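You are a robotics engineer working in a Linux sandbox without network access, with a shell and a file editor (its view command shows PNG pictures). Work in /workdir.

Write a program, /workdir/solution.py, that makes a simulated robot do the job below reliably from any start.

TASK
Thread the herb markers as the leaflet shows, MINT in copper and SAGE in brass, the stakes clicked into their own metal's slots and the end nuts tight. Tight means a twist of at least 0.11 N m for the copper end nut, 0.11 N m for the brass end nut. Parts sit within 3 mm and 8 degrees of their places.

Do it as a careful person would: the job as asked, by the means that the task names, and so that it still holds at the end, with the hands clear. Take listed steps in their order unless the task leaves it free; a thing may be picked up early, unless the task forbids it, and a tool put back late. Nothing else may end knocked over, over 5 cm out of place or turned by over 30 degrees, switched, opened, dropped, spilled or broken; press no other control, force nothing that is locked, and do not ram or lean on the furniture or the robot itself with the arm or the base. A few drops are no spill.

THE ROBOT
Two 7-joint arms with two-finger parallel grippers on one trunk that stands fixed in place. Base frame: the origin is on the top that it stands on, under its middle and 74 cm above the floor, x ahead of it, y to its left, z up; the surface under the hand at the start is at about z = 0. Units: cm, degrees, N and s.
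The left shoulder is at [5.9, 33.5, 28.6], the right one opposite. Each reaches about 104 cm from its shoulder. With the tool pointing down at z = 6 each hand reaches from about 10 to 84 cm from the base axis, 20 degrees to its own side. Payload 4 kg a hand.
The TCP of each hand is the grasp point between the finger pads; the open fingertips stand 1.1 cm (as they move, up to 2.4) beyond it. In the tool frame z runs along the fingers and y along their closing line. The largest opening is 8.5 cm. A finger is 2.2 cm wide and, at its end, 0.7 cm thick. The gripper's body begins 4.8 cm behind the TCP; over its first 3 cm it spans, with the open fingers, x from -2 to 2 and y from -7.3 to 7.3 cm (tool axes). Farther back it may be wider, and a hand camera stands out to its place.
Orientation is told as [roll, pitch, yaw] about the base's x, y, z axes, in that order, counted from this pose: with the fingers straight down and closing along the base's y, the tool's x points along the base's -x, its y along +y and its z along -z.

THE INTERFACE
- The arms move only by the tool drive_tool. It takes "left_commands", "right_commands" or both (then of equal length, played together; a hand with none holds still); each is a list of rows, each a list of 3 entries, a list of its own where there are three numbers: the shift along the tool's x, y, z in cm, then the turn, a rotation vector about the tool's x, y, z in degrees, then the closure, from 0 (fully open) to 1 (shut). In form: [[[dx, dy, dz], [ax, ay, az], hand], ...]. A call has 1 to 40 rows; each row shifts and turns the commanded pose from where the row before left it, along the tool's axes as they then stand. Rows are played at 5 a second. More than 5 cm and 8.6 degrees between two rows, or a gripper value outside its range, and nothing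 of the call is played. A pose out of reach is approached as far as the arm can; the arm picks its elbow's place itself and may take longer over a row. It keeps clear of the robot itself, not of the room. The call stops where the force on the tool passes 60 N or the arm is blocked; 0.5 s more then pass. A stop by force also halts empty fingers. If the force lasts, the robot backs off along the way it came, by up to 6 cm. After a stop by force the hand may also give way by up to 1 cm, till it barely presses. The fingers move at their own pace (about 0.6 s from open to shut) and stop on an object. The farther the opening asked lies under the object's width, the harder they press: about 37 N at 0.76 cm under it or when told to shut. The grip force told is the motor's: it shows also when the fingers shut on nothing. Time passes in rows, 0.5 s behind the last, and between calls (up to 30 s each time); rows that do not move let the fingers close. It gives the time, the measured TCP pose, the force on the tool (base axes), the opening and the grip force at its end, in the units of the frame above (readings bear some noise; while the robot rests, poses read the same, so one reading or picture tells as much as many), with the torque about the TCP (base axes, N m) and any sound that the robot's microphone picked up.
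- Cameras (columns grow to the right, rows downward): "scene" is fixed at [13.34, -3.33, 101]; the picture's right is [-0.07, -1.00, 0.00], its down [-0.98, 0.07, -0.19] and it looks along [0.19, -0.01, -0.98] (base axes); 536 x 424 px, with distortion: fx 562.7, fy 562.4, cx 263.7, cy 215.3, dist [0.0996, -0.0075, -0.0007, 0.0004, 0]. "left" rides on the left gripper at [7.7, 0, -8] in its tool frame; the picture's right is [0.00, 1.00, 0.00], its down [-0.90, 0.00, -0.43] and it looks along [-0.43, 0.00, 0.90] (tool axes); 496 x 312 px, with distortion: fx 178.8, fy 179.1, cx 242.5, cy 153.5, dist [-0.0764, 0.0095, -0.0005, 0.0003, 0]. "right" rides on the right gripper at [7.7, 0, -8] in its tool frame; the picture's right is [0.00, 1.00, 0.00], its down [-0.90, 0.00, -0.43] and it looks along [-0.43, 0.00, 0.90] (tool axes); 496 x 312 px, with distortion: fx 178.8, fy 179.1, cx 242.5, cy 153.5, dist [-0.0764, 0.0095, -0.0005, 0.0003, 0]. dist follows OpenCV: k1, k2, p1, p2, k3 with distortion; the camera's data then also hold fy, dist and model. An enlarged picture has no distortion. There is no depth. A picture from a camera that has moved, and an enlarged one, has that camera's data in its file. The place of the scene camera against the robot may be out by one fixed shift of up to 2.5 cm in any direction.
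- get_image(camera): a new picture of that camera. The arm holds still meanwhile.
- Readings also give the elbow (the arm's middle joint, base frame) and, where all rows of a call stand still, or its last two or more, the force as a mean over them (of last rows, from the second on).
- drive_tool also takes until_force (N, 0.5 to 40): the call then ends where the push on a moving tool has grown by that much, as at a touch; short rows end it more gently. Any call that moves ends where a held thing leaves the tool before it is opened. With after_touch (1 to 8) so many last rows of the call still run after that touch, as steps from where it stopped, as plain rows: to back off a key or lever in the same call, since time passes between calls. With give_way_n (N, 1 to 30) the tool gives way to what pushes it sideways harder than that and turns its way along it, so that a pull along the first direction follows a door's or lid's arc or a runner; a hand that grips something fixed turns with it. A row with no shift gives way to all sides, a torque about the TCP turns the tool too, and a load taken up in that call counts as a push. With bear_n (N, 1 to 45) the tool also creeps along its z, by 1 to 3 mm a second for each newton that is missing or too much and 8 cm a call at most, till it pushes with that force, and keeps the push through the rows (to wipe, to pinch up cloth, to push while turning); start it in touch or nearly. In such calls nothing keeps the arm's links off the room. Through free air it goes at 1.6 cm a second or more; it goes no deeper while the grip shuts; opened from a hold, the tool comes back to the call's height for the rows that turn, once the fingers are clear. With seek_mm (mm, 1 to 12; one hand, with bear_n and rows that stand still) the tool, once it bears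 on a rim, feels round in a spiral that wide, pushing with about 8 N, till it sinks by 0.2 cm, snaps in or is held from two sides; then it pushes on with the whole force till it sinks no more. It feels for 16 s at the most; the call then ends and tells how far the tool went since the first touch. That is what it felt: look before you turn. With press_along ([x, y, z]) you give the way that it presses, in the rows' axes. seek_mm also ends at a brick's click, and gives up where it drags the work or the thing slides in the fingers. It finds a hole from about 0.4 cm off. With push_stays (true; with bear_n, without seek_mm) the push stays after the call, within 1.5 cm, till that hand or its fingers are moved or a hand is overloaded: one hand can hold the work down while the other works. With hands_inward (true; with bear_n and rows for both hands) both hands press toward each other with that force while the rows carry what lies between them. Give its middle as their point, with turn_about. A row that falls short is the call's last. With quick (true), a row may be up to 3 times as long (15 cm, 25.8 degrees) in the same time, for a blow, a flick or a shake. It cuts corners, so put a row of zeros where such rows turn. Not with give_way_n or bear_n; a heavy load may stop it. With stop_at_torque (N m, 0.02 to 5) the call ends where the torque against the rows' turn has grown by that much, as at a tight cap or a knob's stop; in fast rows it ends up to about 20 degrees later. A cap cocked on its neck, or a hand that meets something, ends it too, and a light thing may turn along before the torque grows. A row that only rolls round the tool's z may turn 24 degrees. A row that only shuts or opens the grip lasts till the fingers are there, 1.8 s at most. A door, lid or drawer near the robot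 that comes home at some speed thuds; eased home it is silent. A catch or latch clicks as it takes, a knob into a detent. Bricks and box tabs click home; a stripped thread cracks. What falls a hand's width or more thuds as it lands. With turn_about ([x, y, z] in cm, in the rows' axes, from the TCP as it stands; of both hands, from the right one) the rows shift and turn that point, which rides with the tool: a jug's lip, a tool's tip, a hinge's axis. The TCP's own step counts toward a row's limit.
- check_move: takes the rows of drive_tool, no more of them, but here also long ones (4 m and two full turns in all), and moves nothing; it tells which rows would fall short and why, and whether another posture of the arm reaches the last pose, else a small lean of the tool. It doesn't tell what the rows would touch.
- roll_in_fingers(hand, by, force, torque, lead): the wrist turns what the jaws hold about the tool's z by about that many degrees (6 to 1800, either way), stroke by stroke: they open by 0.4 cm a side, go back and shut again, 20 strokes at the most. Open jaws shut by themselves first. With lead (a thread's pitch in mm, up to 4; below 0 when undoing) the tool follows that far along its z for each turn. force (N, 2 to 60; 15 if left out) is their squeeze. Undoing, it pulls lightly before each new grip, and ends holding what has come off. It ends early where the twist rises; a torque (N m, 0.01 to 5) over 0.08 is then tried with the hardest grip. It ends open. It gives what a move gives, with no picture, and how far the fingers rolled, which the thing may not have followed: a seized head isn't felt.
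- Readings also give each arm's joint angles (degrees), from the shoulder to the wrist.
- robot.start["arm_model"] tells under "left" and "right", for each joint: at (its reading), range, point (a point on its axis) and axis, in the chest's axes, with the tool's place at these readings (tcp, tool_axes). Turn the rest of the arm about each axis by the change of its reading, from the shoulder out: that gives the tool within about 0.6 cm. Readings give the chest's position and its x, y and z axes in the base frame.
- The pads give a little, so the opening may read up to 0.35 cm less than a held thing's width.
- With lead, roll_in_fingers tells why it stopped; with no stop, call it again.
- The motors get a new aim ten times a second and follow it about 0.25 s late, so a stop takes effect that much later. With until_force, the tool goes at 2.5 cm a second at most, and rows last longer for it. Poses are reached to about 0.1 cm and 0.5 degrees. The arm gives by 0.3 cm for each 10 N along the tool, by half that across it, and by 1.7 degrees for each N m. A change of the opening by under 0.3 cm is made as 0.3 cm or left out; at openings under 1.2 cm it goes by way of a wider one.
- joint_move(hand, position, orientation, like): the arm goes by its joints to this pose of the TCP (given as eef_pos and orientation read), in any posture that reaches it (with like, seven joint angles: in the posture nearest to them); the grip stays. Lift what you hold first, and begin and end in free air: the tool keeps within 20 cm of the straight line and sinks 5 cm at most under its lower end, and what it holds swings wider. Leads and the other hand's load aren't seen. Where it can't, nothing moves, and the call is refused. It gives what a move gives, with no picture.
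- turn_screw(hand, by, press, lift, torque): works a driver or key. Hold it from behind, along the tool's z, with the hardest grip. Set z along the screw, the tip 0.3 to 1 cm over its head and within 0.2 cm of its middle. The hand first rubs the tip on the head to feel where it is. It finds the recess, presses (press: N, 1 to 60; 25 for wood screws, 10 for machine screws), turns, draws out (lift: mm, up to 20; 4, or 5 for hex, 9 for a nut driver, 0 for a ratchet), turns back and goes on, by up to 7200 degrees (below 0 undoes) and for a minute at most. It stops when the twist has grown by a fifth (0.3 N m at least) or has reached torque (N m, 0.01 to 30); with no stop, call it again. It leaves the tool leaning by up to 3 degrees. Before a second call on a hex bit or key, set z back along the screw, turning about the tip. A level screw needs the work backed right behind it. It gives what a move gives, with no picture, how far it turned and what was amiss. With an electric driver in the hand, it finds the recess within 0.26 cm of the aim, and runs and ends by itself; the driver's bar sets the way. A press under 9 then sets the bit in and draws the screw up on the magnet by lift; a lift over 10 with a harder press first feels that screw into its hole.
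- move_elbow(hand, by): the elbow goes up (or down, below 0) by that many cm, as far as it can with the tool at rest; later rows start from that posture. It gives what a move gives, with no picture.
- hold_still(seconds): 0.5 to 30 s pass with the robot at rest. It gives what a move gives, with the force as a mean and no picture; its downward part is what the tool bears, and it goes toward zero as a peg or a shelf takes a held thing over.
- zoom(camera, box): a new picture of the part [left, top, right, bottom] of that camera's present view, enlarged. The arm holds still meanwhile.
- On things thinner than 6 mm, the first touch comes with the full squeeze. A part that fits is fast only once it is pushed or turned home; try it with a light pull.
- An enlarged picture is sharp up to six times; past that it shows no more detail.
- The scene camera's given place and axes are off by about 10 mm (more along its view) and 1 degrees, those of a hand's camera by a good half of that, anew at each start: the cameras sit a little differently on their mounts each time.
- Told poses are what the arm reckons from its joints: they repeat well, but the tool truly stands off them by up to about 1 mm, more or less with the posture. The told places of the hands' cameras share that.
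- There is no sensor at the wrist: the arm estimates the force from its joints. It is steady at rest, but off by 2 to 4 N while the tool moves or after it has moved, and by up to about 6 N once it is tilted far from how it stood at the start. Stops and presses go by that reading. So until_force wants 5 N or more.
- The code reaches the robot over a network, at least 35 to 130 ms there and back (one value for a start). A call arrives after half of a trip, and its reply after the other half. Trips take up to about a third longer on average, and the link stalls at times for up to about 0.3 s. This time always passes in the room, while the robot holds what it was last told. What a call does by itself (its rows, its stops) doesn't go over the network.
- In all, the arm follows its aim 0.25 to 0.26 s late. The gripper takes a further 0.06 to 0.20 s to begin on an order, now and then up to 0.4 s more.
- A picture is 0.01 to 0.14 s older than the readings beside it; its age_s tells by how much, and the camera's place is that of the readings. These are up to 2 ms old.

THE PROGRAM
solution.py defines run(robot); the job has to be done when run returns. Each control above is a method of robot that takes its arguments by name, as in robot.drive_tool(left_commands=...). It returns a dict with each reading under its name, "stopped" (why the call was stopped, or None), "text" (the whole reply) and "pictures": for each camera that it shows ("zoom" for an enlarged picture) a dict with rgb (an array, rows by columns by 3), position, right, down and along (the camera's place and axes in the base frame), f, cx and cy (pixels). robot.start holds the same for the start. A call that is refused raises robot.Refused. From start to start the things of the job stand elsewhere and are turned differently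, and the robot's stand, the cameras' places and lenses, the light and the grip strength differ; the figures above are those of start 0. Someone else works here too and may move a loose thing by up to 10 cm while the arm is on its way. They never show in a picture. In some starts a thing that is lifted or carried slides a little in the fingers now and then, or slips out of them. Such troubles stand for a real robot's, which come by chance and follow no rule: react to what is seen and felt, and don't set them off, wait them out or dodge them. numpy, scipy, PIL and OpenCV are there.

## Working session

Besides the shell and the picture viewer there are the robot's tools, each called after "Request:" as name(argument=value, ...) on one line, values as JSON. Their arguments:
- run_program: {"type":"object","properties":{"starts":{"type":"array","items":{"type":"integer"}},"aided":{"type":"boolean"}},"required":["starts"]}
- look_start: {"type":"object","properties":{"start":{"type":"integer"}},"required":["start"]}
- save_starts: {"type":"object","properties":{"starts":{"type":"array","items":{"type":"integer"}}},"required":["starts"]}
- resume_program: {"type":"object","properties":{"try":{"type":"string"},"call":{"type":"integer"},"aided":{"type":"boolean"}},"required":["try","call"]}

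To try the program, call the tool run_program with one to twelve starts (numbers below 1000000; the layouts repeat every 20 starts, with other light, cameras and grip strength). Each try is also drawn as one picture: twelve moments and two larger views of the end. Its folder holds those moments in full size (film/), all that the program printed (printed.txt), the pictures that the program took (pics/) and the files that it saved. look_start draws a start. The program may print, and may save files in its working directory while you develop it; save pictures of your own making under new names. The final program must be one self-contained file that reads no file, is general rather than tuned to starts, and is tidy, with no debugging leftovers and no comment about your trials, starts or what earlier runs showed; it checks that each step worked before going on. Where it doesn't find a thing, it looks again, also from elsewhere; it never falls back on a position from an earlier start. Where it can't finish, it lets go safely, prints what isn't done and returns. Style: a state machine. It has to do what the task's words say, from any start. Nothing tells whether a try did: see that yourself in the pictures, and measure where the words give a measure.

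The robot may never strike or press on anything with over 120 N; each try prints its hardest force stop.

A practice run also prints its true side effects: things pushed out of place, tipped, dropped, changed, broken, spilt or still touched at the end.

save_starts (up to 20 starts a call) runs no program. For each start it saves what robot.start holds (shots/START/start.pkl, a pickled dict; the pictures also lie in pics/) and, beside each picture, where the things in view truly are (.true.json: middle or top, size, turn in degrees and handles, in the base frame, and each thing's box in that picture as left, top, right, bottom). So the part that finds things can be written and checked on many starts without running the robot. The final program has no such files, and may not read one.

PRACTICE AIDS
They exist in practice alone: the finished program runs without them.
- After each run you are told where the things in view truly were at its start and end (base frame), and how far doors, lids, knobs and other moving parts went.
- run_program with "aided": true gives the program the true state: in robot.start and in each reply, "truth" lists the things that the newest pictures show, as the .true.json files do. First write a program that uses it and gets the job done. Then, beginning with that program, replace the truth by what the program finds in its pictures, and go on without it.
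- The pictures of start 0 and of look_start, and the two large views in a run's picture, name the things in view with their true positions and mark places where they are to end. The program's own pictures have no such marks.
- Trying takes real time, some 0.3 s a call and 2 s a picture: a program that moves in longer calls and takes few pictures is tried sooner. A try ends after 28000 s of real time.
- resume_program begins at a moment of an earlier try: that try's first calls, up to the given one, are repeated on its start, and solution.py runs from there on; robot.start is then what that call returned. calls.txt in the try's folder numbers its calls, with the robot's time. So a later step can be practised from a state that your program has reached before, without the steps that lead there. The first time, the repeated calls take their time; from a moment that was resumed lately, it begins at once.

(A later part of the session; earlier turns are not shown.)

View /workdir/v/m2.png

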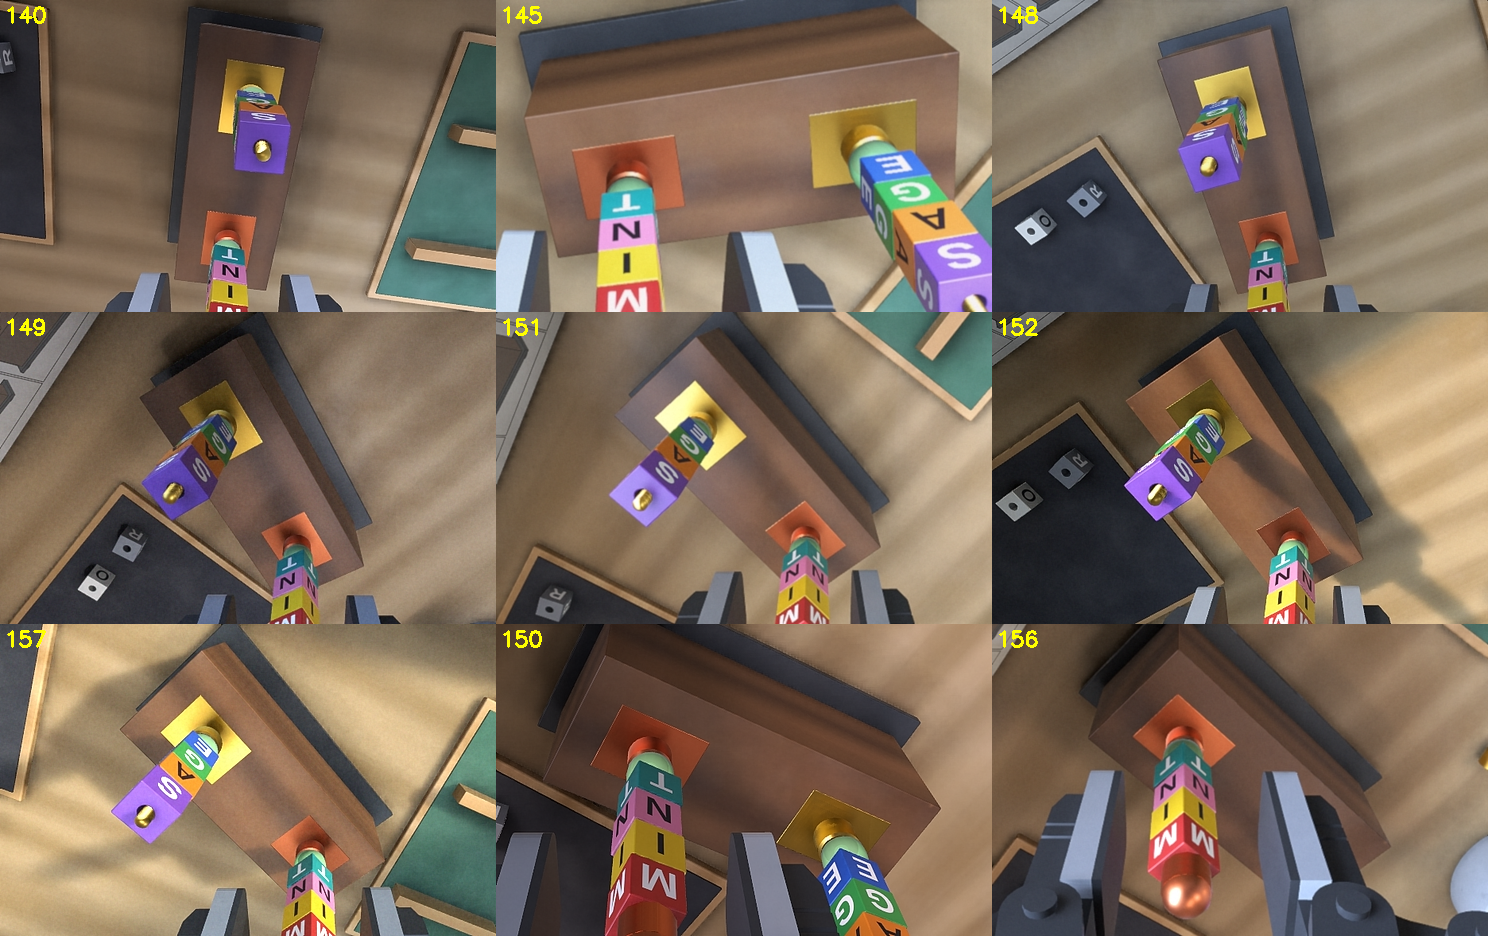

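Request:
run_program(starts=[158,159,178,179,199])

```text
start 158: the program ran to its end; ended at 1394 s after 607 calls; force stops 0; side effects: none; picture: runs/049_start158/film.png
truly, at the start (base frame, cm): threading jig middle [27.0, 5.0, 3.7], turned 168.0 degrees; round glass bead middle [21.3, -12.6, 0.9], turned 89.0 degrees; teal letter bead middle [32.3, 18.8, 1.7], turned 90.0 degrees; pink letter bead middle [31.7, 31.7, 1.7], turned -119.0 degrees; yellow letter bead middle [42.1, 25.8, 0.9], turned 19.0 degrees; red letter bead middle [24.4, 21.6, 1.7], turned 31.0 degrees; round glass bead middle [22.7, -27.4, 1.4], turned 91.0 degrees; blue letter bead middle [27.3, 38.8, 1.7], turned -57.0 degrees; green letter bead middle [40.6, 22.0, 1.7], turned 86.0 degrees; orange letter bead middle [24.6, 16.2, 0.9], turned 167.0 degrees; purple letter bead middle [40.8, 31.5, 1.7], turned 85.0 degrees; copper marker stake middle [33.8, -13.8, 2.8], turned -97.0 degrees; copper end nut middle [32.1, -27.7, 1.7], turned -143.0 degrees; brass marker stake middle [33.1, -19.3, 2.8], turned -97.0 degrees; brass end nut middle [38.3, -24.5, 1.7], turned 3.0 degrees; grey letter bead middle [37.4, 20.7, 1.7], turned -80.0 degrees
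truly, at the end (base frame, cm): threading jig middle [27.1, 5.0, 3.7], turned 167.0 degrees; round glass bead middle [31.5, 4.0, 9.2], turned 152.0 degrees; teal letter bead middle [31.5, 4.0, 10.7], turned 78.0 degrees; pink letter bead middle [31.5, 4.0, 12.5], turned 168.0 degrees; yellow letter bead middle [31.5, 4.1, 14.3], turned -12.0 degrees; red letter bead middle [31.5, 4.1, 16.1], turned 77.0 degrees; round glass bead middle [22.8, 6.0, 9.2], turned 25.0 degrees; blue letter bead middle [22.7, 6.0, 10.7], turned -147.0 degrees; green letter bead middle [22.8, 6.0, 12.5], turned 76.0 degrees; orange letter bead middle [22.8, 6.0, 14.3], turned 166.0 degrees; purple letter bead middle [22.8, 5.9, 16.1], turned -11.0 degrees; copper marker stake middle [31.5, 4.0, 9.5], turned -12.0 degrees; copper end nut middle [31.5, 4.0, 17.9], turned -38.0 degrees; brass marker stake middle [22.7, 6.0, 9.5], turned -12.0 degrees; brass end nut middle [22.7, 6.0, 17.9], turned -52.0 degrees; teal t-shirt middle [38.0, -43.7, 3.2], its own corners (two of the hem, then the upper outer ends) [[38.5, -51.6, 0.1], [37.6, -44.4, 0.1], [47.8, -38.7, 0.1], [30.3, -49.2, 0.1]], the middle of its top edge [40.2, -35.3, 0.5], 20% lying open
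THREAD: it has slipped out of the fingers

start 159: the program ran to its end; ended at 1561 s after 661 calls; force stops 0; side effects: none; picture: runs/049_start159/film.png
truly, at the start (base frame, cm): threading jig middle [28.4, -12.0, 3.7], turned 6.0 degrees; round glass bead middle [26.8, -43.8, 1.4], turned 140.0 degrees; teal letter bead middle [37.2, 7.5, 0.9], turned -62.0 degrees; pink letter bead middle [22.9, 4.7, 1.7], turned -157.0 degrees; yellow letter bead middle [19.0, 1.1, 0.9], turned 65.0 degrees; red letter bead middle [25.5, 18.8, 1.7], turned -16.0 degrees; round glass bead middle [16.0, -31.8, 0.6], turned -115.0 degrees; blue letter bead middle [35.3, 1.4, 1.3], turned 48.0 degrees; green letter bead middle [27.7, 13.3, 1.7], turned -164.0 degrees; orange letter bead middle [38.2, 13.0, 0.9], turned 152.0 degrees; purple letter bead middle [26.5, 25.8, 0.9], turned 89.0 degrees; copper marker stake middle [28.0, -28.5, 2.8], turned -90.0 degrees; copper end nut middle [38.4, -45.9, 0.9], turned -107.0 degrees; brass marker stake middle [28.0, -34.0, 2.8], turned -90.0 degrees; leaflet middle [52.3, -2.4, 13.3], turned -94.0 degrees; teal t-shirt middle [33.0, -58.7, 3.2], its own corners (two of the hem, then the upper outer ends) [[33.4, -66.6, 0.1], [32.6, -59.4, 0.1], [42.8, -53.8, 0.1], [25.3, -64.2, 0.1]], the middle of its top edge [35.2, -50.3, 0.5], 20% lying open
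truly, at the end (base frame, cm): threading jig middle [28.4, -12.1, 3.7], turned 6.0 degrees; round glass bead middle [32.9, -11.6, 9.2], turned 89.0 degrees; teal letter bead middle [24.0, -12.5, 10.7], turned -85.0 degrees; pink letter bead middle [24.0, -12.6, 12.5], turned -174.0 degrees; yellow letter bead middle [24.0, -12.6, 14.3], turned 96.0 degrees; red letter bead middle [23.9, -12.6, 16.1], turned 6.0 degrees; round glass bead middle [23.9, -12.6, 9.2], turned 165.0 degrees; blue letter bead middle [32.9, -11.6, 10.7], turned 94.0 degrees; green letter bead middle [33.0, -11.6, 12.5], turned -175.0 degrees; orange letter bead middle [32.9, -11.6, 14.3], turned 6.0 degrees; purple letter bead middle [32.9, -11.6, 16.1], turned 6.0 degrees; copper marker stake middle [23.9, -12.5, 9.5], turned 6.0 degrees; copper end nut middle [23.9, -12.5, 17.9], turned 44.0 degrees; brass marker stake middle [32.9, -11.6, 9.5], turned 6.0 degrees; brass end nut middle [32.9, -11.6, 17.9], turned -173.0 degrees; purple cloth middle [41.8, 38.3, 1.6], its own corners [[38.3, 49.5, 0.1], [32.9, 36.0, 1.4], [39.1, 22.5, 1.9], [52.8, 40.7, 0.1]], 37% lying open

start 178: the program ran to its end; ended at 1353 s after 571 calls; force stops 0; side effects: none; picture: runs/049_start178/film.png
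truly, at the start (base frame, cm): threading jig middle [27.0, 5.0, 3.7], turned 168.0 degrees; round glass bead middle [21.3, -12.6, 0.9], turned 89.0 degrees; teal letter bead middle [32.3, 18.8, 1.7], turned 90.0 degrees; pink letter bead middle [31.7, 31.7, 1.7], turned -119.0 degrees; yellow letter bead middle [42.1, 25.8, 0.9], turned 19.0 degrees; red letter bead middle [24.4, 21.6, 1.7], turned 31.0 degrees; blue letter bead middle [27.3, 38.8, 1.7], turned -57.0 degrees; green letter bead middle [40.6, 22.0, 1.7], turned 86.0 degrees; orange letter bead middle [24.6, 16.2, 0.9], turned 167.0 degrees; purple letter bead middle [40.8, 31.5, 1.7], turned 85.0 degrees; copper marker stake middle [33.8, -13.8, 2.8], turned -97.0 degrees; copper end nut middle [32.1, -27.7, 1.7], turned -143.0 degrees; brass marker stake middle [33.1, -19.3, 2.8], turned -97.0 degrees; brass end nut middle [38.3, -24.5, 1.7], turned 3.0 degrees; grey letter bead middle [37.4, 20.7, 1.7], turned -80.0 degrees; leaflet middle [57.8, 2.9, 13.3], turned -92.0 degrees
truly, at the end (base frame, cm): threading jig middle [27.1, 5.0, 3.7], turned 168.0 degrees; round glass bead middle [31.5, 4.1, 9.2], turned 98.0 degrees; teal letter bead middle [31.4, 4.1, 10.7], turned 78.0 degrees; pink letter bead middle [31.5, 4.1, 12.5], turned 169.0 degrees; yellow letter bead middle [31.5, 4.1, 14.3], turned -11.0 degrees; red letter bead middle [31.5, 4.1, 16.1], turned 80.0 degrees; round glass bead middle [22.7, 5.9, 9.2], turned 49.0 degrees; blue letter bead middle [22.7, 5.9, 10.7], turned 166.0 degrees; green letter bead middle [22.7, 5.9, 12.5], turned 77.0 degrees; orange letter bead middle [22.7, 5.9, 14.3], turned 167.0 degrees; purple letter bead middle [22.7, 5.9, 16.1], turned -12.0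 degrees; copper marker stake middle [31.5, 4.1, 9.5], turned -12.0 degrees; copper end nut middle [31.5, 4.1, 17.9], turned 51.0 degrees; brass marker stake middle [22.7, 5.9, 9.5], turned -12.0 degrees; brass end nut middle [22.7, 5.9, 17.9], turned -79.0 degrees; teal t-shirt middle [38.0, -43.7, 3.2], its own corners (two of the hem, then the upper outer ends) [[38.5, -51.6, 0.1], [37.6, -44.4, 0.1], [47.8, -38.7, 0.1], [30.3, -49.2, 0.1]], the middle of its top edge [40.2, -35.3, 0.5], 20% lying open

start 179: the program ran to its end; ended at 1561 s after 657 calls; force stops 0; side effects: none; picture: runs/049_start179/film.png
truly, at the start (base frame, cm): threading jig middle [28.4, -12.0, 3.7], turned 6.0 degrees; round glass bead middle [26.8, -43.8, 1.4], turned 140.0 degrees; teal letter bead middle [37.2, 7.5, 0.9], turned -62.0 degrees; pink letter bead middle [22.9, 4.7, 1.7], turned -157.0 degrees; yellow letter bead middle [19.0, 1.1, 0.9], turned 65.0 degrees; red letter bead middle [25.5, 18.8, 1.7], turned -16.0 degrees; round glass bead middle [16.0, -31.8, 0.6], turned -115.0 degrees; blue letter bead middle [35.3, 1.5, 1.3], turned 48.0 degrees; green letter bead middle [27.7, 13.3, 1.7], turned -164.0 degrees; orange letter bead middle [38.2, 13.0, 0.9], turned 152.0 degrees; purple letter bead middle [26.5, 25.8, 0.9], turned 89.0 degrees; copper marker stake middle [28.0, -28.5, 2.8], turned -90.0 degrees; copper end nut middle [38.4, -45.8, 0.9], turned -107.0 degrees; brass marker stake middle [28.0, -34.0, 2.8], turned -90.0 degrees; brass end nut middle [17.0, -43.7, 1.7], turned -6.0 degrees; leaflet middle [52.3, -2.4, 13.3], turned -94.0 degrees
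truly, at the end (base frame, cm): threading jig middle [28.4, -12.0, 3.7], turned 6.0 degrees; round glass bead middle [32.9, -11.5, 9.2], turned 110.0 degrees; teal letter bead middle [23.9, -12.5, 10.7], turned -84.0 degrees; pink letter bead middle [23.9, -12.5, 12.5], turned -173.0 degrees; yellow letter bead middle [24.0, -12.5, 14.3], turned 97.0 degrees; red letter bead middle [24.0, -12.5, 16.1], turned 8.0 degrees; round glass bead middle [23.9, -12.5, 9.2], turned 164.0 degrees; blue letter bead middle [32.9, -11.5, 10.7], turned 96.0 degrees; green letter bead middle [32.9, -11.5, 12.5], turned -174.0 degrees; orange letter bead middle [32.9, -11.5, 14.3], turned 6.0 degrees; purple letter bead middle [32.9, -11.5, 16.1], turned 95.0 degrees; copper marker stake middle [23.9, -12.5, 9.5], turned 6.0 degrees; copper end nut middle [23.9, -12.5, 17.9], turned 51.0 degrees; brass marker stake middle [32.9, -11.5, 9.5], turned 6.0 degrees; brass end nut middle [32.9, -11.5, 17.9], turned 174.0 degrees; purple cloth middle [41.7, 38.4, 1.6], its own corners [[38.3, 49.6, 0.1], [32.9, 36.1, 1.3], [39.1, 22.6, 2.2], [52.8, 40.7, 0.1]], 37% lying open

start 199: the program ran to its end; ended at 1922 s after 691 calls; force stops 0; side effects: none; picture: runs/049_start199/film.png
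truly, at the start (base frame, cm): threading jig middle [28.4, -12.0, 3.7], turned 6.0 degrees; round glass bead middle [26.8, -43.8, 1.4], turned 140.0 degrees; teal letter bead middle [37.2, 7.5, 0.9], turned -62.0 degrees; pink letter bead middle [22.9, 4.7, 1.7], turned -157.0 degrees; yellow letter bead middle [19.0, 1.1, 0.9], turned 65.0 degrees; red letter bead middle [25.5, 18.8, 1.7], turned -16.0 degrees; round glass bead middle [16.0, -31.8, 0.6], turned -115.0 degrees; blue letter bead middle [35.3, 1.5, 1.3], turned 48.0 degrees; green letter bead middle [27.7, 13.3, 1.7], turned -164.0 degrees; orange letter bead middle [38.2, 13.0, 0.9], turned 152.0 degrees; purple letter bead middle [26.5, 25.8, 0.9], turned 89.0 degrees; copper marker stake middle [28.0, -28.5, 2.8], turned -90.0 degrees; copper end nut middle [38.4, -45.8, 0.9], turned -107.0 degrees; brass marker stake middle [28.0, -34.0, 2.8], turned -90.0 degrees; brass end nut middle [17.0, -43.7, 1.7], turned -6.0 degrees; leaflet middle [52.3, -2.4, 13.3], turned -94.0 degrees
truly, at the end (base frame, cm): threading jig middle [28.4, -12.1, 3.7], turned 7.0 degrees; round glass bead middle [32.8, -11.6, 9.2], turned 139.0 degrees; teal letter bead middle [23.9, -12.6, 10.7], turned -83.0 degrees; pink letter bead middle [23.9, -12.6, 12.5], turned -173.0 degrees; yellow letter bead middle [23.9, -12.6, 14.3], turned 101.0 degrees; red letter bead middle [23.9, -12.6, 16.1], turned 6.0 degrees; round glass bead middle [23.9, -12.6, 9.2], turned -165.0 degrees; blue letter bead middle [32.8, -11.6, 10.7], turned 8.0 degrees; green letter bead middle [32.9, -11.6, 12.5], turned -172.0 degrees; orange letter bead middle [32.9, -11.6, 14.3], turned 9.0 degrees; purple letter bead middle [32.8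, -11.6, 16.1], turned 10.0 degrees; copper marker stake middle [23.9, -12.7, 9.5], turned 7.0 degrees; copper end nut middle [23.9, -12.7, 17.9], turned 170.0 degrees; brass marker stake middle [32.8, -11.6, 9.5], turned 7.0 degrees; brass end nut middle [53.4, -24.5, 0.8], turned 160.0 degrees; purple cloth middle [41.7, 38.4, 1.6], its own corners [[38.3, 49.6, 0.1], [32.9, 36.1, 1.3], [39.1, 22.6, 2.2], [52.8, 40.7, 0.1]], 37% lying open
PICK_PART: the fingers did not close on it
THREAD: it has slipped out of the fingers
PICK_PART: there is no way to grasp the brass end nut
PICK_PART: there is no way to grasp the brass end nut
PICK_PART: there is no way to grasp the brass end nut
PICK_PART: there is no way to grasp the brass end nut
PICK_PART: there is no way to grasp the brass end nut
PICK_PART: there is no way to grasp the brass end nut
PICK_PART: there is no way to grasp the brass end nut
PICK_PART: there is no way to grasp the brass end nut
PICK_PART: there is no way to grasp the brass end nut
PICK_PART: there is no way to grasp the brass end nut
PICK_PART: there is no way to grasp the brass end nut
Not done: brass end nut on the brass stake
```

```bash
cd /workdir && wc -l dev/*.py && sed -n 1,330p dev/m_job.py
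```

```text
    86 dev/a_geom.py
    63 dev/b_arm.py
   104 dev/c_room.py
   101 dev/d_view.py
   194 dev/e_fit.py
   320 dev/f_rig.py
    62 dev/g_shapes.py
    53 dev/h_calib.py
   105 dev/i_survey.py
   332 dev/j_parts.py
   216 dev/k_bench.py
   229 dev/l_plan.py
   680 dev/m_job.py
    34 dev/x0.py
    41 dev/x1.py
    48 dev/x2.py
    52 dev/x3.py
    40 dev/x4.py
     6 dev/x5.py
    16 dev/x6.py
    40 dev/x_dev.py
     1 dev/x_dp.py
    19 dev/x_drop.py
     2 dev/x_ds.py
    22 dev/x_fault.py
   117 dev/x_log.py
     2 dev/x_one.py
     1 dev/x_res.py
     2 dev/x_resume.py
  2988 total


# ---------------------------------------------------------------- the job

Step = collections.namedtuple("Step", "metal kind")
STEPS = [Step(metal, None) for metal in WORDS] + [Step(metal, GLASS_BEAD) for metal in WORDS]
STEPS += [Step(metal, CUBES[WORDS[metal][-layer]]) for layer in (1, 2, 3, 4) for metal in ("brass", "copper")]
STEPS += [Step(metal, NUTS[metal]) for metal in WORDS]

OVERVIEWS = np.array([(30, 23, 0), (30, -23, 0), (31, 0, 0), (21, 12, 0), (21, -12, 0), (43, 14, 0), (43, -14, 0),
                      (24, 34, 0), (24, -38, 0), (42, 34, 0), (42, -38, 0)], float)
CALIBRATION_VIEWS = ((-45, 0, 7), (-135, 0, -7), (-180, 25, 0), (-225, 0, 7), (-90, -20, -7), (0, 20, 0), (45, 0, -7))
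OVER_RODS = JIG_TOP + ROD_TIP + 6.5
TOUCH, HARDEST_PUSH = 6.0, 50.0
NUT_TORQUE, NUT_PITCH, NUT_TURN, NUT_STROKE = 0.17, 0.8, 1600, 90
DRAG_PER_LAYER, JIG_LEEWAY = 0.7, 1.5
MOST_SETBACKS = 12

State = enum.Enum("State", "SURVEY CALIBRATE NEXT_STEP SEARCH FIND_STAKE PICK_STAKE HAND_OVER INSERT PRESS "
                           "RETAKE FIND_PART PICK_PART SET_DOWN THREAD START_NUT TIGHTEN CHECK SQUARE RECOVER "
                           "WITHDRAW END")


class Hold:
    """What the working hand holds: the thing's pose in the tool frame and its width between the pads."""

    def __init__(self, frame, width):
        self.frame, self.width = frame, width


class Job:
    """A state machine: each state is the method of the same name, which gives the state that follows."""

    def __init__(self, robot):
        self.rig = Rig(robot)
        self.bench = Bench(self.rig)
        self.steps = list(STEPS)
        self.overviews, self.wide_views = [], list(self.rig.lenses.values())
        self.uncalibrated = list(HANDS)
        self.hand, self.hold, self.spot = HANDS[0], None, None
        self.ways_out = {}
        self.last_seen = self.on_rod = None
        self.placed = self.tight = False
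        self.setbacks = self.searches = self.misses = self.checks = self.turned = 0
        self.failed = State.SURVEY

    def run(self, state=State.SURVEY):
        while state is not State.END:
            try:
                state = getattr(self, state.name.lower())()
            except Setback as setback:
                print(f"{state.name}: {setback}")
                self.setbacks += 1
                self.failed = self.failed if state is State.RECOVER else state
                state = State.END if self.setbacks > MOST_SETBACKS + 3 else State.RECOVER
        for step in self.steps:
            print(f"Not done: {self.describe(step)}")

    @staticmethod
    def describe(step):
        return f"{step.kind.name} on the {step.metal} stake" if step.kind else f"{step.metal} stake in its slot"

    @property
    def step(self):
        return self.steps[0]

    @property
    def finding(self):
        return State.FIND_PART if self.step.kind else State.FIND_STAKE

    @property
    def head_start(self):
        """How far a cube is set against the way that tightening the nut will drag it round."""
        return DRAG_PER_LAYER * len(self.bench.stacks[self.step.metal]) if self.step.kind.letter else 0

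    def hand_for(self, place):
        return "left" if place[1] > self.bench.jig[1, 3] / 2 else "right"

    def with_either_hand(self, action):
        """Does something with the working hand; where that cannot reach, the other one takes over."""
        try:
            return action()
        except OutOfReach:
            self.rig.park(self.hand)
            self.hand = OTHER[self.hand]
            return action()

    # --- holding

    def take_hold(self, frame, width):
        self.hold = Hold(frame, width)
        self.rig.loads[self.hand] = np.array([[*frame[:3, 3], 1.3]]) if self.step.kind else stake_balls(frame)

    def end_hold(self):
        self.rig.loads[self.hand], self.hold = NO_LOAD, None

    def held_pose(self):
        return self.rig.tool(self.hand) @ self.hold.frame

    def slipped_out(self):
        return self.rig.gap(self.hand) < 0.55 * self.hold.width

    def check_hold(self):
        if self.hold and self.slipped_out():
            raise Setback("it has slipped out of the fingers")

    def measure_hold(self, leeway=0.07):
        """Looks at how a part or a hanging stake sits in the fingers; tells whether it was to be seen."""
        self.check_hold()
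        frame, kind = self.held_pose(), self.step.kind
        if kind:
            found = in_fingers(kind, frame, self.rig.look(self.hand, frame[:3, 3], 2.0), leeway)
        else:
            found = hanging_stake(frame, self.rig.look(self.hand, carry(frame, np.outer((-BLADE, 2), Z)), 1.0))
        if found is not None:
            self.take_hold(inverse(self.rig.tool(self.hand)) @ found, self.hold.width)
        return found is not None

    def has_slid(self, shift, angle):
        """Looks at a held part; tells whether it has moved in the fingers by more than so much."""
        held = self.hold.frame
        self.measure_hold()
        return np.linalg.norm((held - self.hold.frame)[:3, 3]) > shift or turn_between(held, self.hold.frame) > angle

    def carry_to(self, goal, posture):
        self.rig.travel(self.hand, goal, posture)
        self.check_hold()

    def routing(self):
        """The state that deals with what is held."""
        if self.misses >= 2:
            return State.SET_DOWN
        if not self.step.kind:
            if angle_between(self.hold.frame[:3, 2], -Z) < 25:
                return State.INSERT
            return State.HAND_OVER if rod_grasps(self.hold.frame) else State.SET_DOWN
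        return State.THREAD if readiness(self.step.kind, self.hold.frame, self.hold.width) <= 1 else State.SET_DOWN

    # --- close quarters

    def mark_way_out(self, hand, direction, goal):
        self.ways_out[hand] = (direction, goal[:3, 3] @ direction)

    def come_out(self, hand):
        """Takes a hand back from close quarters into free air."""
        if hand in self.ways_out:
            (direction, level), here = self.ways_out[hand], self.rig.aims[hand]
            self.rig.go(hand, shifted(here, direction * max(level - here[:3, 3] @ direction, 0)), 2.0)
            del self.ways_out[hand]

    def feel_to(self, hand, goal, step, slack=0.0):
        """A slow move that ends at a touch; tells whether it came within the slack of its goal."""
        arrived = self.rig.glide(hand, goal, step, until_force=TOUCH)
        return arrived or np.linalg.norm(self.rig.tool(hand)[:3, 3] - goal[:3, 3]) < slack

    def pick_up(self, plan, tool):
        """Comes down on a thing as planned and shuts the fingers on it."""
        rig, hand = self.rig, self.hand
        self.mark_way_out(hand, Z, shifted(tool, LIFT * Z))
        rig.go(hand, tool @ pose(place=-2.4 * Z))
        if not self.feel_to(hand, tool, 0.5, 0.2):
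            raise Setback("the fingers met something on their way down")
        if not min(plan.width, 1.8) - 0.3 < rig.grip(hand, 0) < plan.width + 0.3:
            raise Setback("the fingers did not close on it")
        self.take_hold(plan.held, plan.width)

    def close_on_rod(self, hand):
        if abs(self.rig.grip(hand, 0) - ROD_WIDTH) > 0.2:
            raise Setback("the fingers did not close on the rod")

    def ease_in(self, level, may_feel=True):
        """Gets what is held past a rim and under a height by bearing on it and, where it sticks, by feeling round."""
        rig, hand, sticks = self.rig, self.hand, 0
        self.check_hold()
        while sticks < (2 if may_feel else 1) and self.held_pose()[2, 3] > level:
            before, down = self.held_pose()[2, 3], rig.tool(hand)[:3, :3].T @ -Z
            search = {"seek_mm": 4} if sticks else {}
            rig.drive(hand, rig.rest_rows(hand, 10), bear_n=8, press_along=down.tolist(), **search)
            rig.aims[hand] = rig.tool(hand)
            self.check_hold()
            sticks = sticks + 1 if self.held_pose()[2, 3] > before - 0.3 else 0
        return self.held_pose()[2, 3] <= level

    def mark_placed(self):
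        """From here on the thing counts as being on its rod or in its slot, till a check shows otherwise."""
        self.placed, self.checks = True, 0
        self.bench.stacks.setdefault(self.step.metal, [])
        self.bench.publish()
        self.mark_way_out(self.hand, Z, pose(place=Z * OVER_RODS))

    def leave_on_rod(self):
        """Lets go of what has been put in its place and lifts the hand off the rod."""
        self.mark_placed()
        self.rig.grip(self.hand, 3.0)
        self.end_hold()
        self.come_out(self.hand)
        return State.CHECK

    # --- looking

    def look_at_jig(self):
        """Looks at the jig past what the hand holds; gives how far it has moved, or None if it is not seen."""
        for spare in (1, 12):
            view = self.rig.look(self.hand, carry(self.bench.jig, JIG_CORNERS), spare)
            view.screens += self.rig.load_blocks(self.hand)
            moved = self.bench.track_jig(view)
            if moved is not None:
                return moved
        return None

    def find_jig(self):
        """Looks for the jig from high over the place where it last stood."""
        self.bench.track_jig(self.overview(self.bench.jig[:3, 3] * (1, 1, 0))[1])

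    def check_jig(self):
        """Looks at the jig, if need be from elsewhere, so that the next moves go by where it stands now."""
        rig, hand, moved = self.rig, self.hand, self.look_at_jig()
        if moved is None:
            here, posture = rig.aims[hand], rig.joints(hand)
            rig.take_vantage(hand, self.bench.jig[:3, 3], 30, shunned=[here])
            moved = self.look_at_jig()
            if moved is not None and moved <= JIG_LEEWAY:
                self.carry_to(here, posture)
        if moved is None or moved > JIG_LEEWAY:
            raise Setback("the jig is not where it was")

    def overview(self, middle):
        hand = "left" if middle[1] >= 0 else "right"
        tool = self.rig.viewpoint(middle, 45, 0, 11)
        self.rig.park(OTHER[hand])
        if not self.rig.reaches(hand, [tool]) or self.rig.hand_room(hand, tool)[0] < 2:
            tool = self.rig.take_vantage(hand, middle, 40, 11)[0]
        else:
            self.rig.travel(hand, tool)
        corners = grid((-21, 21), (-30, 30), [0.0]) @ turn(Z, heading(tool[:3, 0])).T
        return hand, self.rig.look(hand, middle + corners)

    def look_in_stereo(self, points, spare, shunned=()):
        second = self.with_either_hand(
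            lambda: self.rig.take_vantage(self.hand, np.mean(points, axis=0), 21, 0, (-7, 7), shunned))[1]
        views = [self.rig.look(self.hand, points, spare)]
        self.rig.go(self.hand, second)
        return views + [self.rig.look(self.hand, points, spare)]

    # --- states: getting to know the bench

    def survey(self):
        for middle in OVERVIEWS[len(self.overviews):max(len(self.overviews) + 1, 3)]:
            hand, view = self.overview(middle)
            self.overviews.append(view)
            self.wide_views.append(self.rig.look_round(hand))
        self.bench.find_fixtures(self.overviews, self.wide_views)
        return State.CALIBRATE

    def calibrate(self):
        rig, bench, hand, views = self.rig, self.bench, self.uncalibrated[0], []
        rig.park(OTHER[hand])
        rig.screens = bench.leaflet
        for yaw, lean, aside in CALIBRATION_VIEWS:
            tool = rig.viewpoint(bench.jig[:3, 3], 20, yaw + 15 * rig.arms[hand].side + 20 * self.setbacks, lean, aside)
            if len(views) < 6 and rig.hand_room(hand, tool)[0] > 2 and rig.reaches(hand, [tool]):
                rig.travel(hand, tool)
                views.append(rig.look(hand, carry(bench.jig, JIG_CORNERS), 1.5))
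        jig = settle_eye(views, bench.jig)
        if jig is None:
            self.find_jig()
            raise Setback("the views of the jig do not agree")
        self.uncalibrated.pop(0)
        bench.jig = copper_first(jig, views)
        bench.publish()
        if self.uncalibrated:
            return State.CALIBRATE
        bench.find_surroundings(self.overviews, self.wide_views)
        for view, middle in zip(self.overviews, OVERVIEWS):
            view.screens += rig.screens
            bench.take_in(view, middle, ON_RAILS)
        return State.NEXT_STEP

    def next_step(self):
        self.setbacks = self.searches = self.misses = self.turned = 0
        self.last_seen, self.placed, self.tight = None, False, False
        return self.finding if self.steps else State.WITHDRAW

    def search(self):
        """Takes another overview, beginning where the thing was last seen."""
        middles = list(OVERVIEWS)
        if self.last_seen is not None:
            last = np.clip(self.last_seen, (20, -36, 0), (44, 32, 0))
            middles = [last] + sorted(middles, key=lambda middle: np.linalg.norm(middle - last))
        if self.searches >= len(middles):
            print(f"Nothing is to be found for: {self.describe(self.step)}")
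            return State.WITHDRAW
        middle, self.searches = middles[self.searches], self.searches + 1
        view = self.overview(middle)[1]
        if view.frames(carry(self.bench.jig, JIG_CORNERS)).all():
            self.bench.track_jig(view)
        self.bench.track_boards(view)
        self.bench.take_in(view, middle, 1.5)
        return self.finding

    # --- states: the stakes

    def find_stake(self):
        metal, bench = self.step.metal, self.bench
        if metal not in bench.stakes:
            return State.SEARCH
        guess = bench.stakes[metal]
        self.hand, self.last_seen = self.hand_for(guess[:3, 3]), guess[:3, 3]
        crosswise = [pose(downward(heading(guess[:3, 2]) + yaw)) for yaw in (90, -90)]
        views = self.look_in_stereo(carry(guess, STAKE_ENDS), 2.0, crosswise)
        bench.note_stake(metal, locate_stake(metal, guess, views))
        return State.PICK_STAKE if metal in bench.stakes else State.SEARCH

    def pick_stake(self):
        rig, metal = self.rig, self.step.metal
        stake, self.searches = self.bench.stakes[metal], 0
        plan = self.with_either_hand(lambda: plan_stake_grasp(rig, self.hand, metal, stake))
        rig.grip(self.hand, plan.opening)
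        rig.travel(self.hand, plan.hover, plan.posture)
        view = rig.look(self.hand, carry(stake, np.outer((-BLADE, 4), Z)), 1.0)
        seen, share = fit(STAKE, stake, [view], (0.3, 0.3, 0.02, 0.01, 0.01, 1), (0.3, 0.2, 0.1, 0.05), np.eye(3))
        if share < 0.4:
            raise Setback("the stake is not where it was")
        self.pick_up(plan, seen @ inverse(stake) @ plan.tool)
        self.bench.note_stake(metal, None)
        self.come_out(self.hand)
        return self.routing()

    def hand_over(self):
        """The other hand takes the stake's rod end on, so that it can hold the stake upright."""
```

View /workdir/runs/049_start199/film.png

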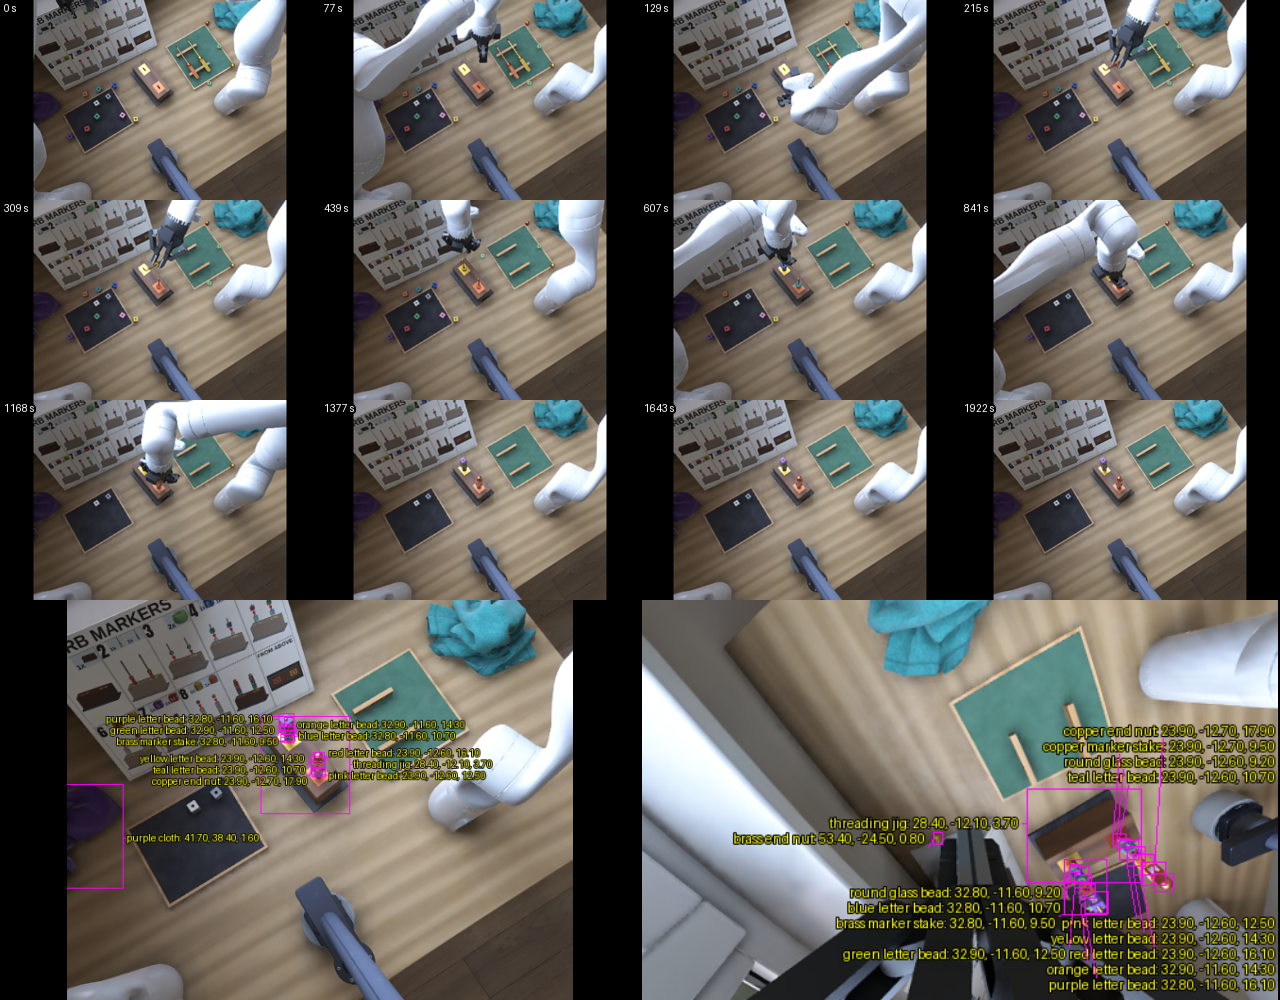

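```bash
cd /workdir && sed -n 330,680p dev/m_job.py
```

```text
        """The other hand takes the stake's rod end on, so that it can hold the stake upright."""
        rig, giver, taker = self.rig, self.hand, OTHER[self.hand]
        self.check_hold()
        rig.park(taker)
        self.misses += 1
        giving, posture, grasp = plan_hand_over(rig, giver, self.hold.frame)
        self.carry_to(giving, posture)
        rig.grip(taker, 3.0)
        guess = self.held_pose()
        (before, _), posture = rig.choose(taker, [(0, [guess @ grasp @ pose(place=-9 * Z), guess @ grasp])])
        rig.travel(taker, before, posture)
        self.check_hold()
        stake = offered_stake(guess, rig.look(giver, carry(guess, np.outer((-BLADE, 2), Z)), 1.5),
                              rig.look(taker, carry(guess, STAKE_ENDS), 2.5))
        if stake is None:
            raise Setback("the stake is not to be seen between the fingers")
        self.take_hold(inverse(rig.tool(giver)) @ stake, self.hold.width)
        if turn_between(stake, guess) > 25:
            return self.routing()
        tool = stake @ grasp
        rig.go(taker, tool @ pose(place=-7.5 * Z))
        self.mark_way_out(taker, -tool[:3, 2], before)
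        if not self.feel_to(taker, tool, 0.5, 0.7):
            raise Setback("the fingers met something on their way to the rod")
        self.close_on_rod(taker)
        self.end_hold()
        self.hand, self.misses, frame = taker, 0, inverse(rig.tool(taker)) @ stake
        self.take_hold(shifted(frame, -frame[1, 3] * Y), ROD_WIDTH)
        del self.ways_out[taker]
        self.mark_way_out(giver, -giving[:3, 2], giving @ pose(place=-APPROACH * Z))
        rig.grip(giver, 3.5)
        self.come_out(giver)
        return State.INSERT

    def insert(self):
        rig, bench, hand, metal = self.rig, self.bench, self.hand, self.step.metal
        rig.park(OTHER[hand])
        self.measure_hold()

        def tool_for(yaw, height):
            return bench.seat(metal) @ pose(turn(Z, yaw), Z * height) @ inverse(self.hold.frame)

        options = [(0, [tool_for(yaw, height) for height in (BLADE + 3.5, -0.6)], yaw) for yaw in (0, 180)]
        tools, posture, yaw = rig.choose(hand, [option for option in options
                                                if rig.hand_room(hand, option[1], load=NO_LOAD).min() > 0.5])
        self.carry_to(tools[0], posture)
        self.check_jig()
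        self.measure_hold()
        self.mark_way_out(hand, Z, tools[0])
        self.misses += 1
        for _ in range(3):
            rig.go(hand, tool_for(yaw, BLADE + 1.2))
            self.measure_hold()
            rig.go(hand, rig.corrected(hand, tool_for(yaw, BLADE + 0.6)))
            self.feel_to(hand, shifted(rig.aims[hand], -1.8 * Z), 0.2)
            if self.held_pose()[2, 3] < JIG_TOP + BLADE - 0.45:
                break
        rig.sounds = ""
        if not self.ease_in(JIG_TOP + BLADE - 0.9):
            raise Setback("the blade did not find the slot")
        return State.PRESS

    def press(self):
        """Slides the blade down its slot and pushes till it clicks."""
        rig, hand = self.rig, self.hand
        self.mark_placed()
        spare = self.held_pose()[2, 3] - JIG_TOP - 0.7
        if spare > 0:
            self.feel_to(hand, shifted(rig.aims[hand], -spare * Z), 0.5)
            self.ease_in(JIG_TOP + 1.1)
        aim = rig.aims[hand]
        for _ in range(30):
            clicked, aim = "snap" in rig.sounds or "click" in rig.sounds, shifted(aim, -0.3 * Z)
            rig.glide(hand, aim, 0.15)
            if clicked or rig.state["stopped"] or rig.force(hand)[2] > HARDEST_PUSH:
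                break
            rig.aims[hand] = aim
        if not rig.state["stopped"]:
            rig.aims[hand] = aim
            rig.glide(hand, rig.tool(hand))
        return self.leave_on_rod()

    def retake(self):
        """Takes hold of the rod of a stake that stands in its slot but is not home."""
        self.misses += 1
        height = self.on_rod[2, 3] + ROD_TIP + PALM + 0.6
        self.come_round(heading(self.bench.jig[:3, 0]) + np.array([0, 180]), height, [])
        self.close_on_rod(self.hand)
        self.take_hold(inverse(self.rig.tool(self.hand)) @ self.on_rod, ROD_WIDTH)
        self.rig.sounds = ""
        return State.PRESS

    # --- states: the small parts

    def find_part(self):
        spot = self.bench.likeliest(self.step.kind, self.searches / 3)
        if spot is None:
            return State.SEARCH
        self.spot, self.hand = spot, self.hand_for(spot.place)
        if spot.kind is self.step.kind:
            return State.PICK_PART
        spot.looks.append(self.rig.tool(self.hand))
        views = self.look_in_stereo([spot.place], 2.0, spot.looks[:-1])
        spot.looks[-1] = views[0].tool
        self.bench.identify(spot, views)
        if spot.kind is None and not self.searches:
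            self.last_seen = spot.place
            return State.SEARCH
        return State.FIND_PART

    def pick_part(self):
        rig, spot, kind = self.rig, self.spot, self.step.kind
        self.last_seen, self.searches, plans = spot.place, 0, []
        for hand in (self.hand, OTHER[self.hand]):
            if not plans or plans[0][0].cost > 11:
                rig.park(OTHER[hand])
                plans += [(plan, hand) for plan in [plan_grasp(rig, hand, spot)] if plan]
        spot.kind, spot.looks = None, []
        if not plans:
            raise Setback(f"there is no way to grasp the {kind.name}")
        plan, hand = min(plans, key=lambda pair: pair[0].cost)
        self.hand = hand
        spot.grasps.append(plan.tool)
        rig.park(OTHER[hand])
        rig.grip(hand, plan.opening)
        rig.travel(hand, plan.hover, plan.posture)
        seen = follow(kind, spot.frame, rig.look(hand, spot.place, 2.2))
        if seen is None:
            raise Setback(f"the {kind.name} is not where it was")
        tool = (seen @ inverse(spot.frame) if kind.letter else pose(place=seen[:3, 3] - spot.place)) @ plan.tool
        self.pick_up(plan, tool)
        self.bench.remove(spot)
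        self.measure_hold(0.4)
        self.come_out(hand)
        return self.routing()

    def put_down(self):
        rig, hand, kind = self.rig, self.hand, self.step.kind
        for _ in range(3):
            (above, tool), posture = plan_set_down(rig, self.bench, hand, kind, self.hold.frame, self.hold.width)
            self.carry_to(above, posture)
            if not (kind and self.has_slid(0.15, 6)):
                break
        self.mark_way_out(hand, Z, above)
        rig.go(hand, shifted(tool, 2 * Z))
        self.lower_and_let_go(tool)

    def lower_and_let_go(self, tool):
        rig, hand = self.rig, self.hand
        self.feel_to(hand, tool, 0.4)
        self.last_seen = self.held_pose()[:3, 3]
        if not self.step.kind:
            self.bench.note_stake(self.step.metal, self.held_pose())
        self.mark_way_out(hand, Z, shifted(rig.aims[hand], LIFT * Z))
        rig.grip(hand, self.hold.width + 1.4)
        self.end_hold()
        self.come_out(hand)

    def set_down(self):
        """Puts the thing on the table, to take it anew with a better grasp."""
        self.put_down()
        kind, self.misses = self.step.kind, 0
        if kind:
            self.bench.add(Spot(self.last_seen, turn(Z, kind.hue)[:2, 0] * kind.strength))
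        self.setbacks += 0.5
        return self.finding if self.setbacks < MOST_SETBACKS else State.WITHDRAW

    def thread(self):
        rig, bench, hand, (metal, kind) = self.rig, self.bench, self.hand, self.step
        rig.park(OTHER[hand])

        def tool_for(yaw, bottom):
            part = bench.seat(metal) @ pose(turn(Z, yaw + self.head_start), Z * (bottom + kind.half))
            return part @ inverse(kind.righted(self.hold.frame, -Z))

        def lowest():
            return max(bench.stack_height(metal) + 0.1, ROD_TIP + PALM + 0.35 - self.hold.frame[2, 3] - kind.half)

        options = []
        for yaw in range(0, 360, 90 if kind.letter else 30):
            tools = [tool_for(yaw, bottom) for bottom in (ROD_TIP + 3, lowest())]
            room = rig.hand_room(hand, tools, 3.0, but=(metal,), load=NO_LOAD).min()
            cost = max(2 - room, 0) if room > 0.3 else np.inf
            if kind.shape is NUT:
                posture = rig.posture(hand, tools)[0]
                cost += np.inf if posture is None else 4 - rig.arms[hand].wrist_room(posture) / 90
            options.append((cost, tools, yaw))
        tools, posture, yaw = rig.choose(hand, options)
        self.carry_to(tools[0], posture)
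        self.check_jig()
        if self.has_slid(0.08, 2) and kind.shape is NUT or self.routing() is not State.THREAD:
            return State.SET_DOWN
        self.mark_way_out(hand, Z, tools[0])
        self.misses += 1
        rig.go(hand, tool_for(yaw, ROD_TIP + 1.2))
        rig.go(hand, rig.corrected(hand, tool_for(yaw, ROD_TIP + 0.5)))
        self.feel_to(hand, shifted(rig.aims[hand], -1.7 * Z), 0.2)
        on_tip, (least, most) = JIG_TOP + ROD_TIP + kind.half, (0.2, 0.8) if kind.shape is NUT else (0.9, np.inf)
        may_feel = kind.shape is not NUT or self.setbacks > 3
        if not self.ease_in(on_tip - least, may_feel) or self.held_pose()[2, 3] < on_tip - most:
            raise Setback(f"the {kind.name} did not find the rod")
        if kind.shape is NUT:
            return State.START_NUT
        self.feel_to(hand, shifted(rig.aims[hand], Z * (JIG_TOP + lowest() + kind.half - self.held_pose()[2, 3])), 0.5)
        return self.leave_on_rod()

    def start_nut(self):
        """Gives the nut its first turn without letting go of it."""
        rig, hand = self.rig, self.hand
        self.mark_placed()
        down = rig.tool(hand)[:3, :3].T @ -Z
        count = int(np.clip((rig.arms[hand].wrist_room(rig.joints(hand)) - 15) // 8, 1, 40))
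        rig.drive(hand, [[[0.0] * 3, (8 * down).tolist(), 1.0]] * count, turn_about=self.hold.frame[:3, 3].tolist(),
                  bear_n=5, press_along=down.tolist())
        rig.aims[hand] = rig.tool(hand)
        return self.leave_on_rod()

    def come_round(self, yaws, height, twists):
        """Lowers the open fingers round the top part of the stack, at a yaw from which the hand can twist so far."""
        rig, hand, metal, options = self.rig, self.hand, self.step.metal, []
        place = self.bench.seat(metal)[:2, 3]
        for yaw in yaws:
            tools = [pose(downward(yaw), (*place, OVER_RODS))]
            tools += [pose(downward(yaw + twist), (*place, height)) for twist in (0, *twists)]
            if rig.hand_room(hand, tools, 3.4, but=(metal,)).min() > 0.3:
                options.append((0, tools))
        (above, around, *_), posture = rig.choose(hand, options)
        rig.grip(hand, 3.4)
        rig.travel(hand, above, posture)
        self.check_jig()
        around[:2, 3] = self.bench.seat(metal)[:2, 3]
        self.mark_way_out(hand, Z, above)
        if not self.feel_to(hand, around, 0.5, 0.3):
            raise Setback("the fingers met something on their way down the stake")

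    def tighten(self):
        """Screws the nut down, centring the hand anew for each stroke. If it seems tight early, it is tried again."""
        rig, hand = self.rig, self.hand
        self.misses += 1
        height = JIG_TOP + self.bench.stack_height(self.step.metal) + 0.6 + fingertip(1.7)
        self.come_round(range(0, 360, 30), height, (-NUT_STROKE / 2, -NUT_STROKE))
        centred, stuck = rig.aims[hand], False
        for _ in range(2 * NUT_TURN // NUT_STROKE):
            reply = rig.call("roll_in_fingers", hand=hand, by=NUT_STROKE, force=15, torque=NUT_TORQUE, lead=NUT_PITCH)
            rig.aims[hand] = rig.tool(hand)
            self.turned += reply["fingers rolled"]
            was_stuck, stuck = stuck, "torque asked" in str(reply["stopped"])
            if stuck and (was_stuck or self.turned > NUT_TURN):
                self.tight = True
                return self.leave_on_rod()
            rig.go(hand, centred)
        raise Setback("the nut does not come tight")

    def twist_to_square(self):
        return wrap(heading(self.bench.jig[:3, 0]) + self.head_start - heading(self.on_rod[:3, 0]), 90)

    def dragged_askew(self, nut, view):
        """Finds the cube under the nut; tells whether it has come out of square."""
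        cube = self.bench.stacks[self.step.metal][-1]
        self.on_rod = on_axis(cube, shifted(nut, -(self.step.kind.half + cube.half) * Z), view)
        return self.on_rod is not None and abs(self.twist_to_square()) > 4.5

    def square(self):
        """Turns the top cube square to the jig."""
        rig, hand, cube, twist = self.rig, self.hand, self.on_rod, self.twist_to_square()
        self.misses += 1
        height = max(cube[2, 3] + fingertip(1.8) - 0.5, JIG_TOP + ROD_TIP + PALM + 0.35)
        self.come_round(heading(cube[:3, 0]) + np.arange(0, 360, 90), height, [twist])
        rig.grip(hand, 1.6)
        rig.go(hand, rig.aims[hand] @ pose(turn(Z, -twist)))
        return self.leave_on_rod()

    def check(self):
        """Looks, from another side each time, whether the thing sits in its place."""
        rig, bench, hand, (metal, kind) = self.rig, self.bench, self.hand, self.step
        self.checks += 1
        in_stack = pose(place=Z * (bench.stack_height(metal) + kind.half if kind else 0))
        here, aside = rig.aims[hand], rig.aims[hand] @ pose(place=6 * X)
        if self.checks == 1 and rig.line_room(hand, here, aside) > 1.5 and rig.reaches(hand, [here, aside]):
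            rig.go(hand, aside)
        else:
            rig.take_vantage(hand, (bench.seat(metal) @ in_stack)[:3, 3] + Z, 24, -25, shunned=[here])
        if self.look_at_jig() is None and self.checks == 2:
            self.find_jig()
            return State.CHECK
        place = bench.seat(metal) @ in_stack
        view = rig.look(hand, place[:3, 3], 2.5)
        view.screens = [screen for screen in view.screens if screen not in rig.things.get(metal, [])]
        self.on_rod = on_axis(kind, place, view)
        if self.on_rod is not None and kind in NUTS.values() and not self.tight:
            return State.TIGHTEN
        if self.on_rod is None or abs(self.on_rod[2, 3] - place[2, 3]) > 0.25:
            if self.checks < 4:
                return State.CHECK
            if self.on_rod is not None and self.misses < 4 and (self.tight or not kind):
                return State.TIGHTEN if kind else State.RETAKE
            self.placed = self.tight = False
            if not kind:
                bench.stacks.pop(metal, None)
                bench.publish()
            raise Setback(f"not to be seen: {self.describe(self.step)}")
        if kind and kind.letter and abs(self.twist_to_square()) > 3 and self.misses < 4:
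            return State.SQUARE
        if self.tight and self.dragged_askew(place, view) and self.misses < 4:
            self.tight = False
            return State.SQUARE
        if kind:
            bench.stacks[metal].append(kind)
            bench.publish()
        self.steps.pop(0)
        return State.NEXT_STEP

    # --- states: when something has gone wrong, and the end

    def recover(self):
        rig = self.rig
        if self.hold and (self.placed or self.slipped_out()):
            self.last_seen, self.searches = self.held_pose()[:3, 3], 0
            self.end_hold()
            if np.linalg.norm((self.last_seen - self.bench.seat(self.step.metal)[:3, 3])[:2]) < 3:
                self.mark_placed()
        for hand in list(self.ways_out):
            rig.aims[hand] = rig.tool(hand)
            if rig.gap(hand) < 2.4 and not (self.hold and self.hand == hand):
                rig.grip(hand, 2.8)
            self.come_out(hand)
        if self.setbacks >= MOST_SETBACKS or not self.steps:
            return State.WITHDRAW
        if self.uncalibrated:
            return self.failed
        if self.hold:
            return self.routing()
        if self.placed:
            self.checks = max(self.checks, 1)
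            return State.CHECK
        return State.SEARCH

    def withdraw(self):
        """Puts down what is still held and takes both hands clear."""
        if self.hold and self.failed is State.WITHDRAW:
            lowest = place_balls(self.rig.aims[self.hand], self.rig.loads[self.hand])[..., 2].min()
            self.lower_and_let_go(shifted(self.rig.aims[self.hand], (0.9 - lowest) * Z))
        elif self.hold:
            self.put_down()
        for hand in HANDS:
            self.rig.park(hand)
        return State.END


def run(robot):
    Job(robot).run()
```

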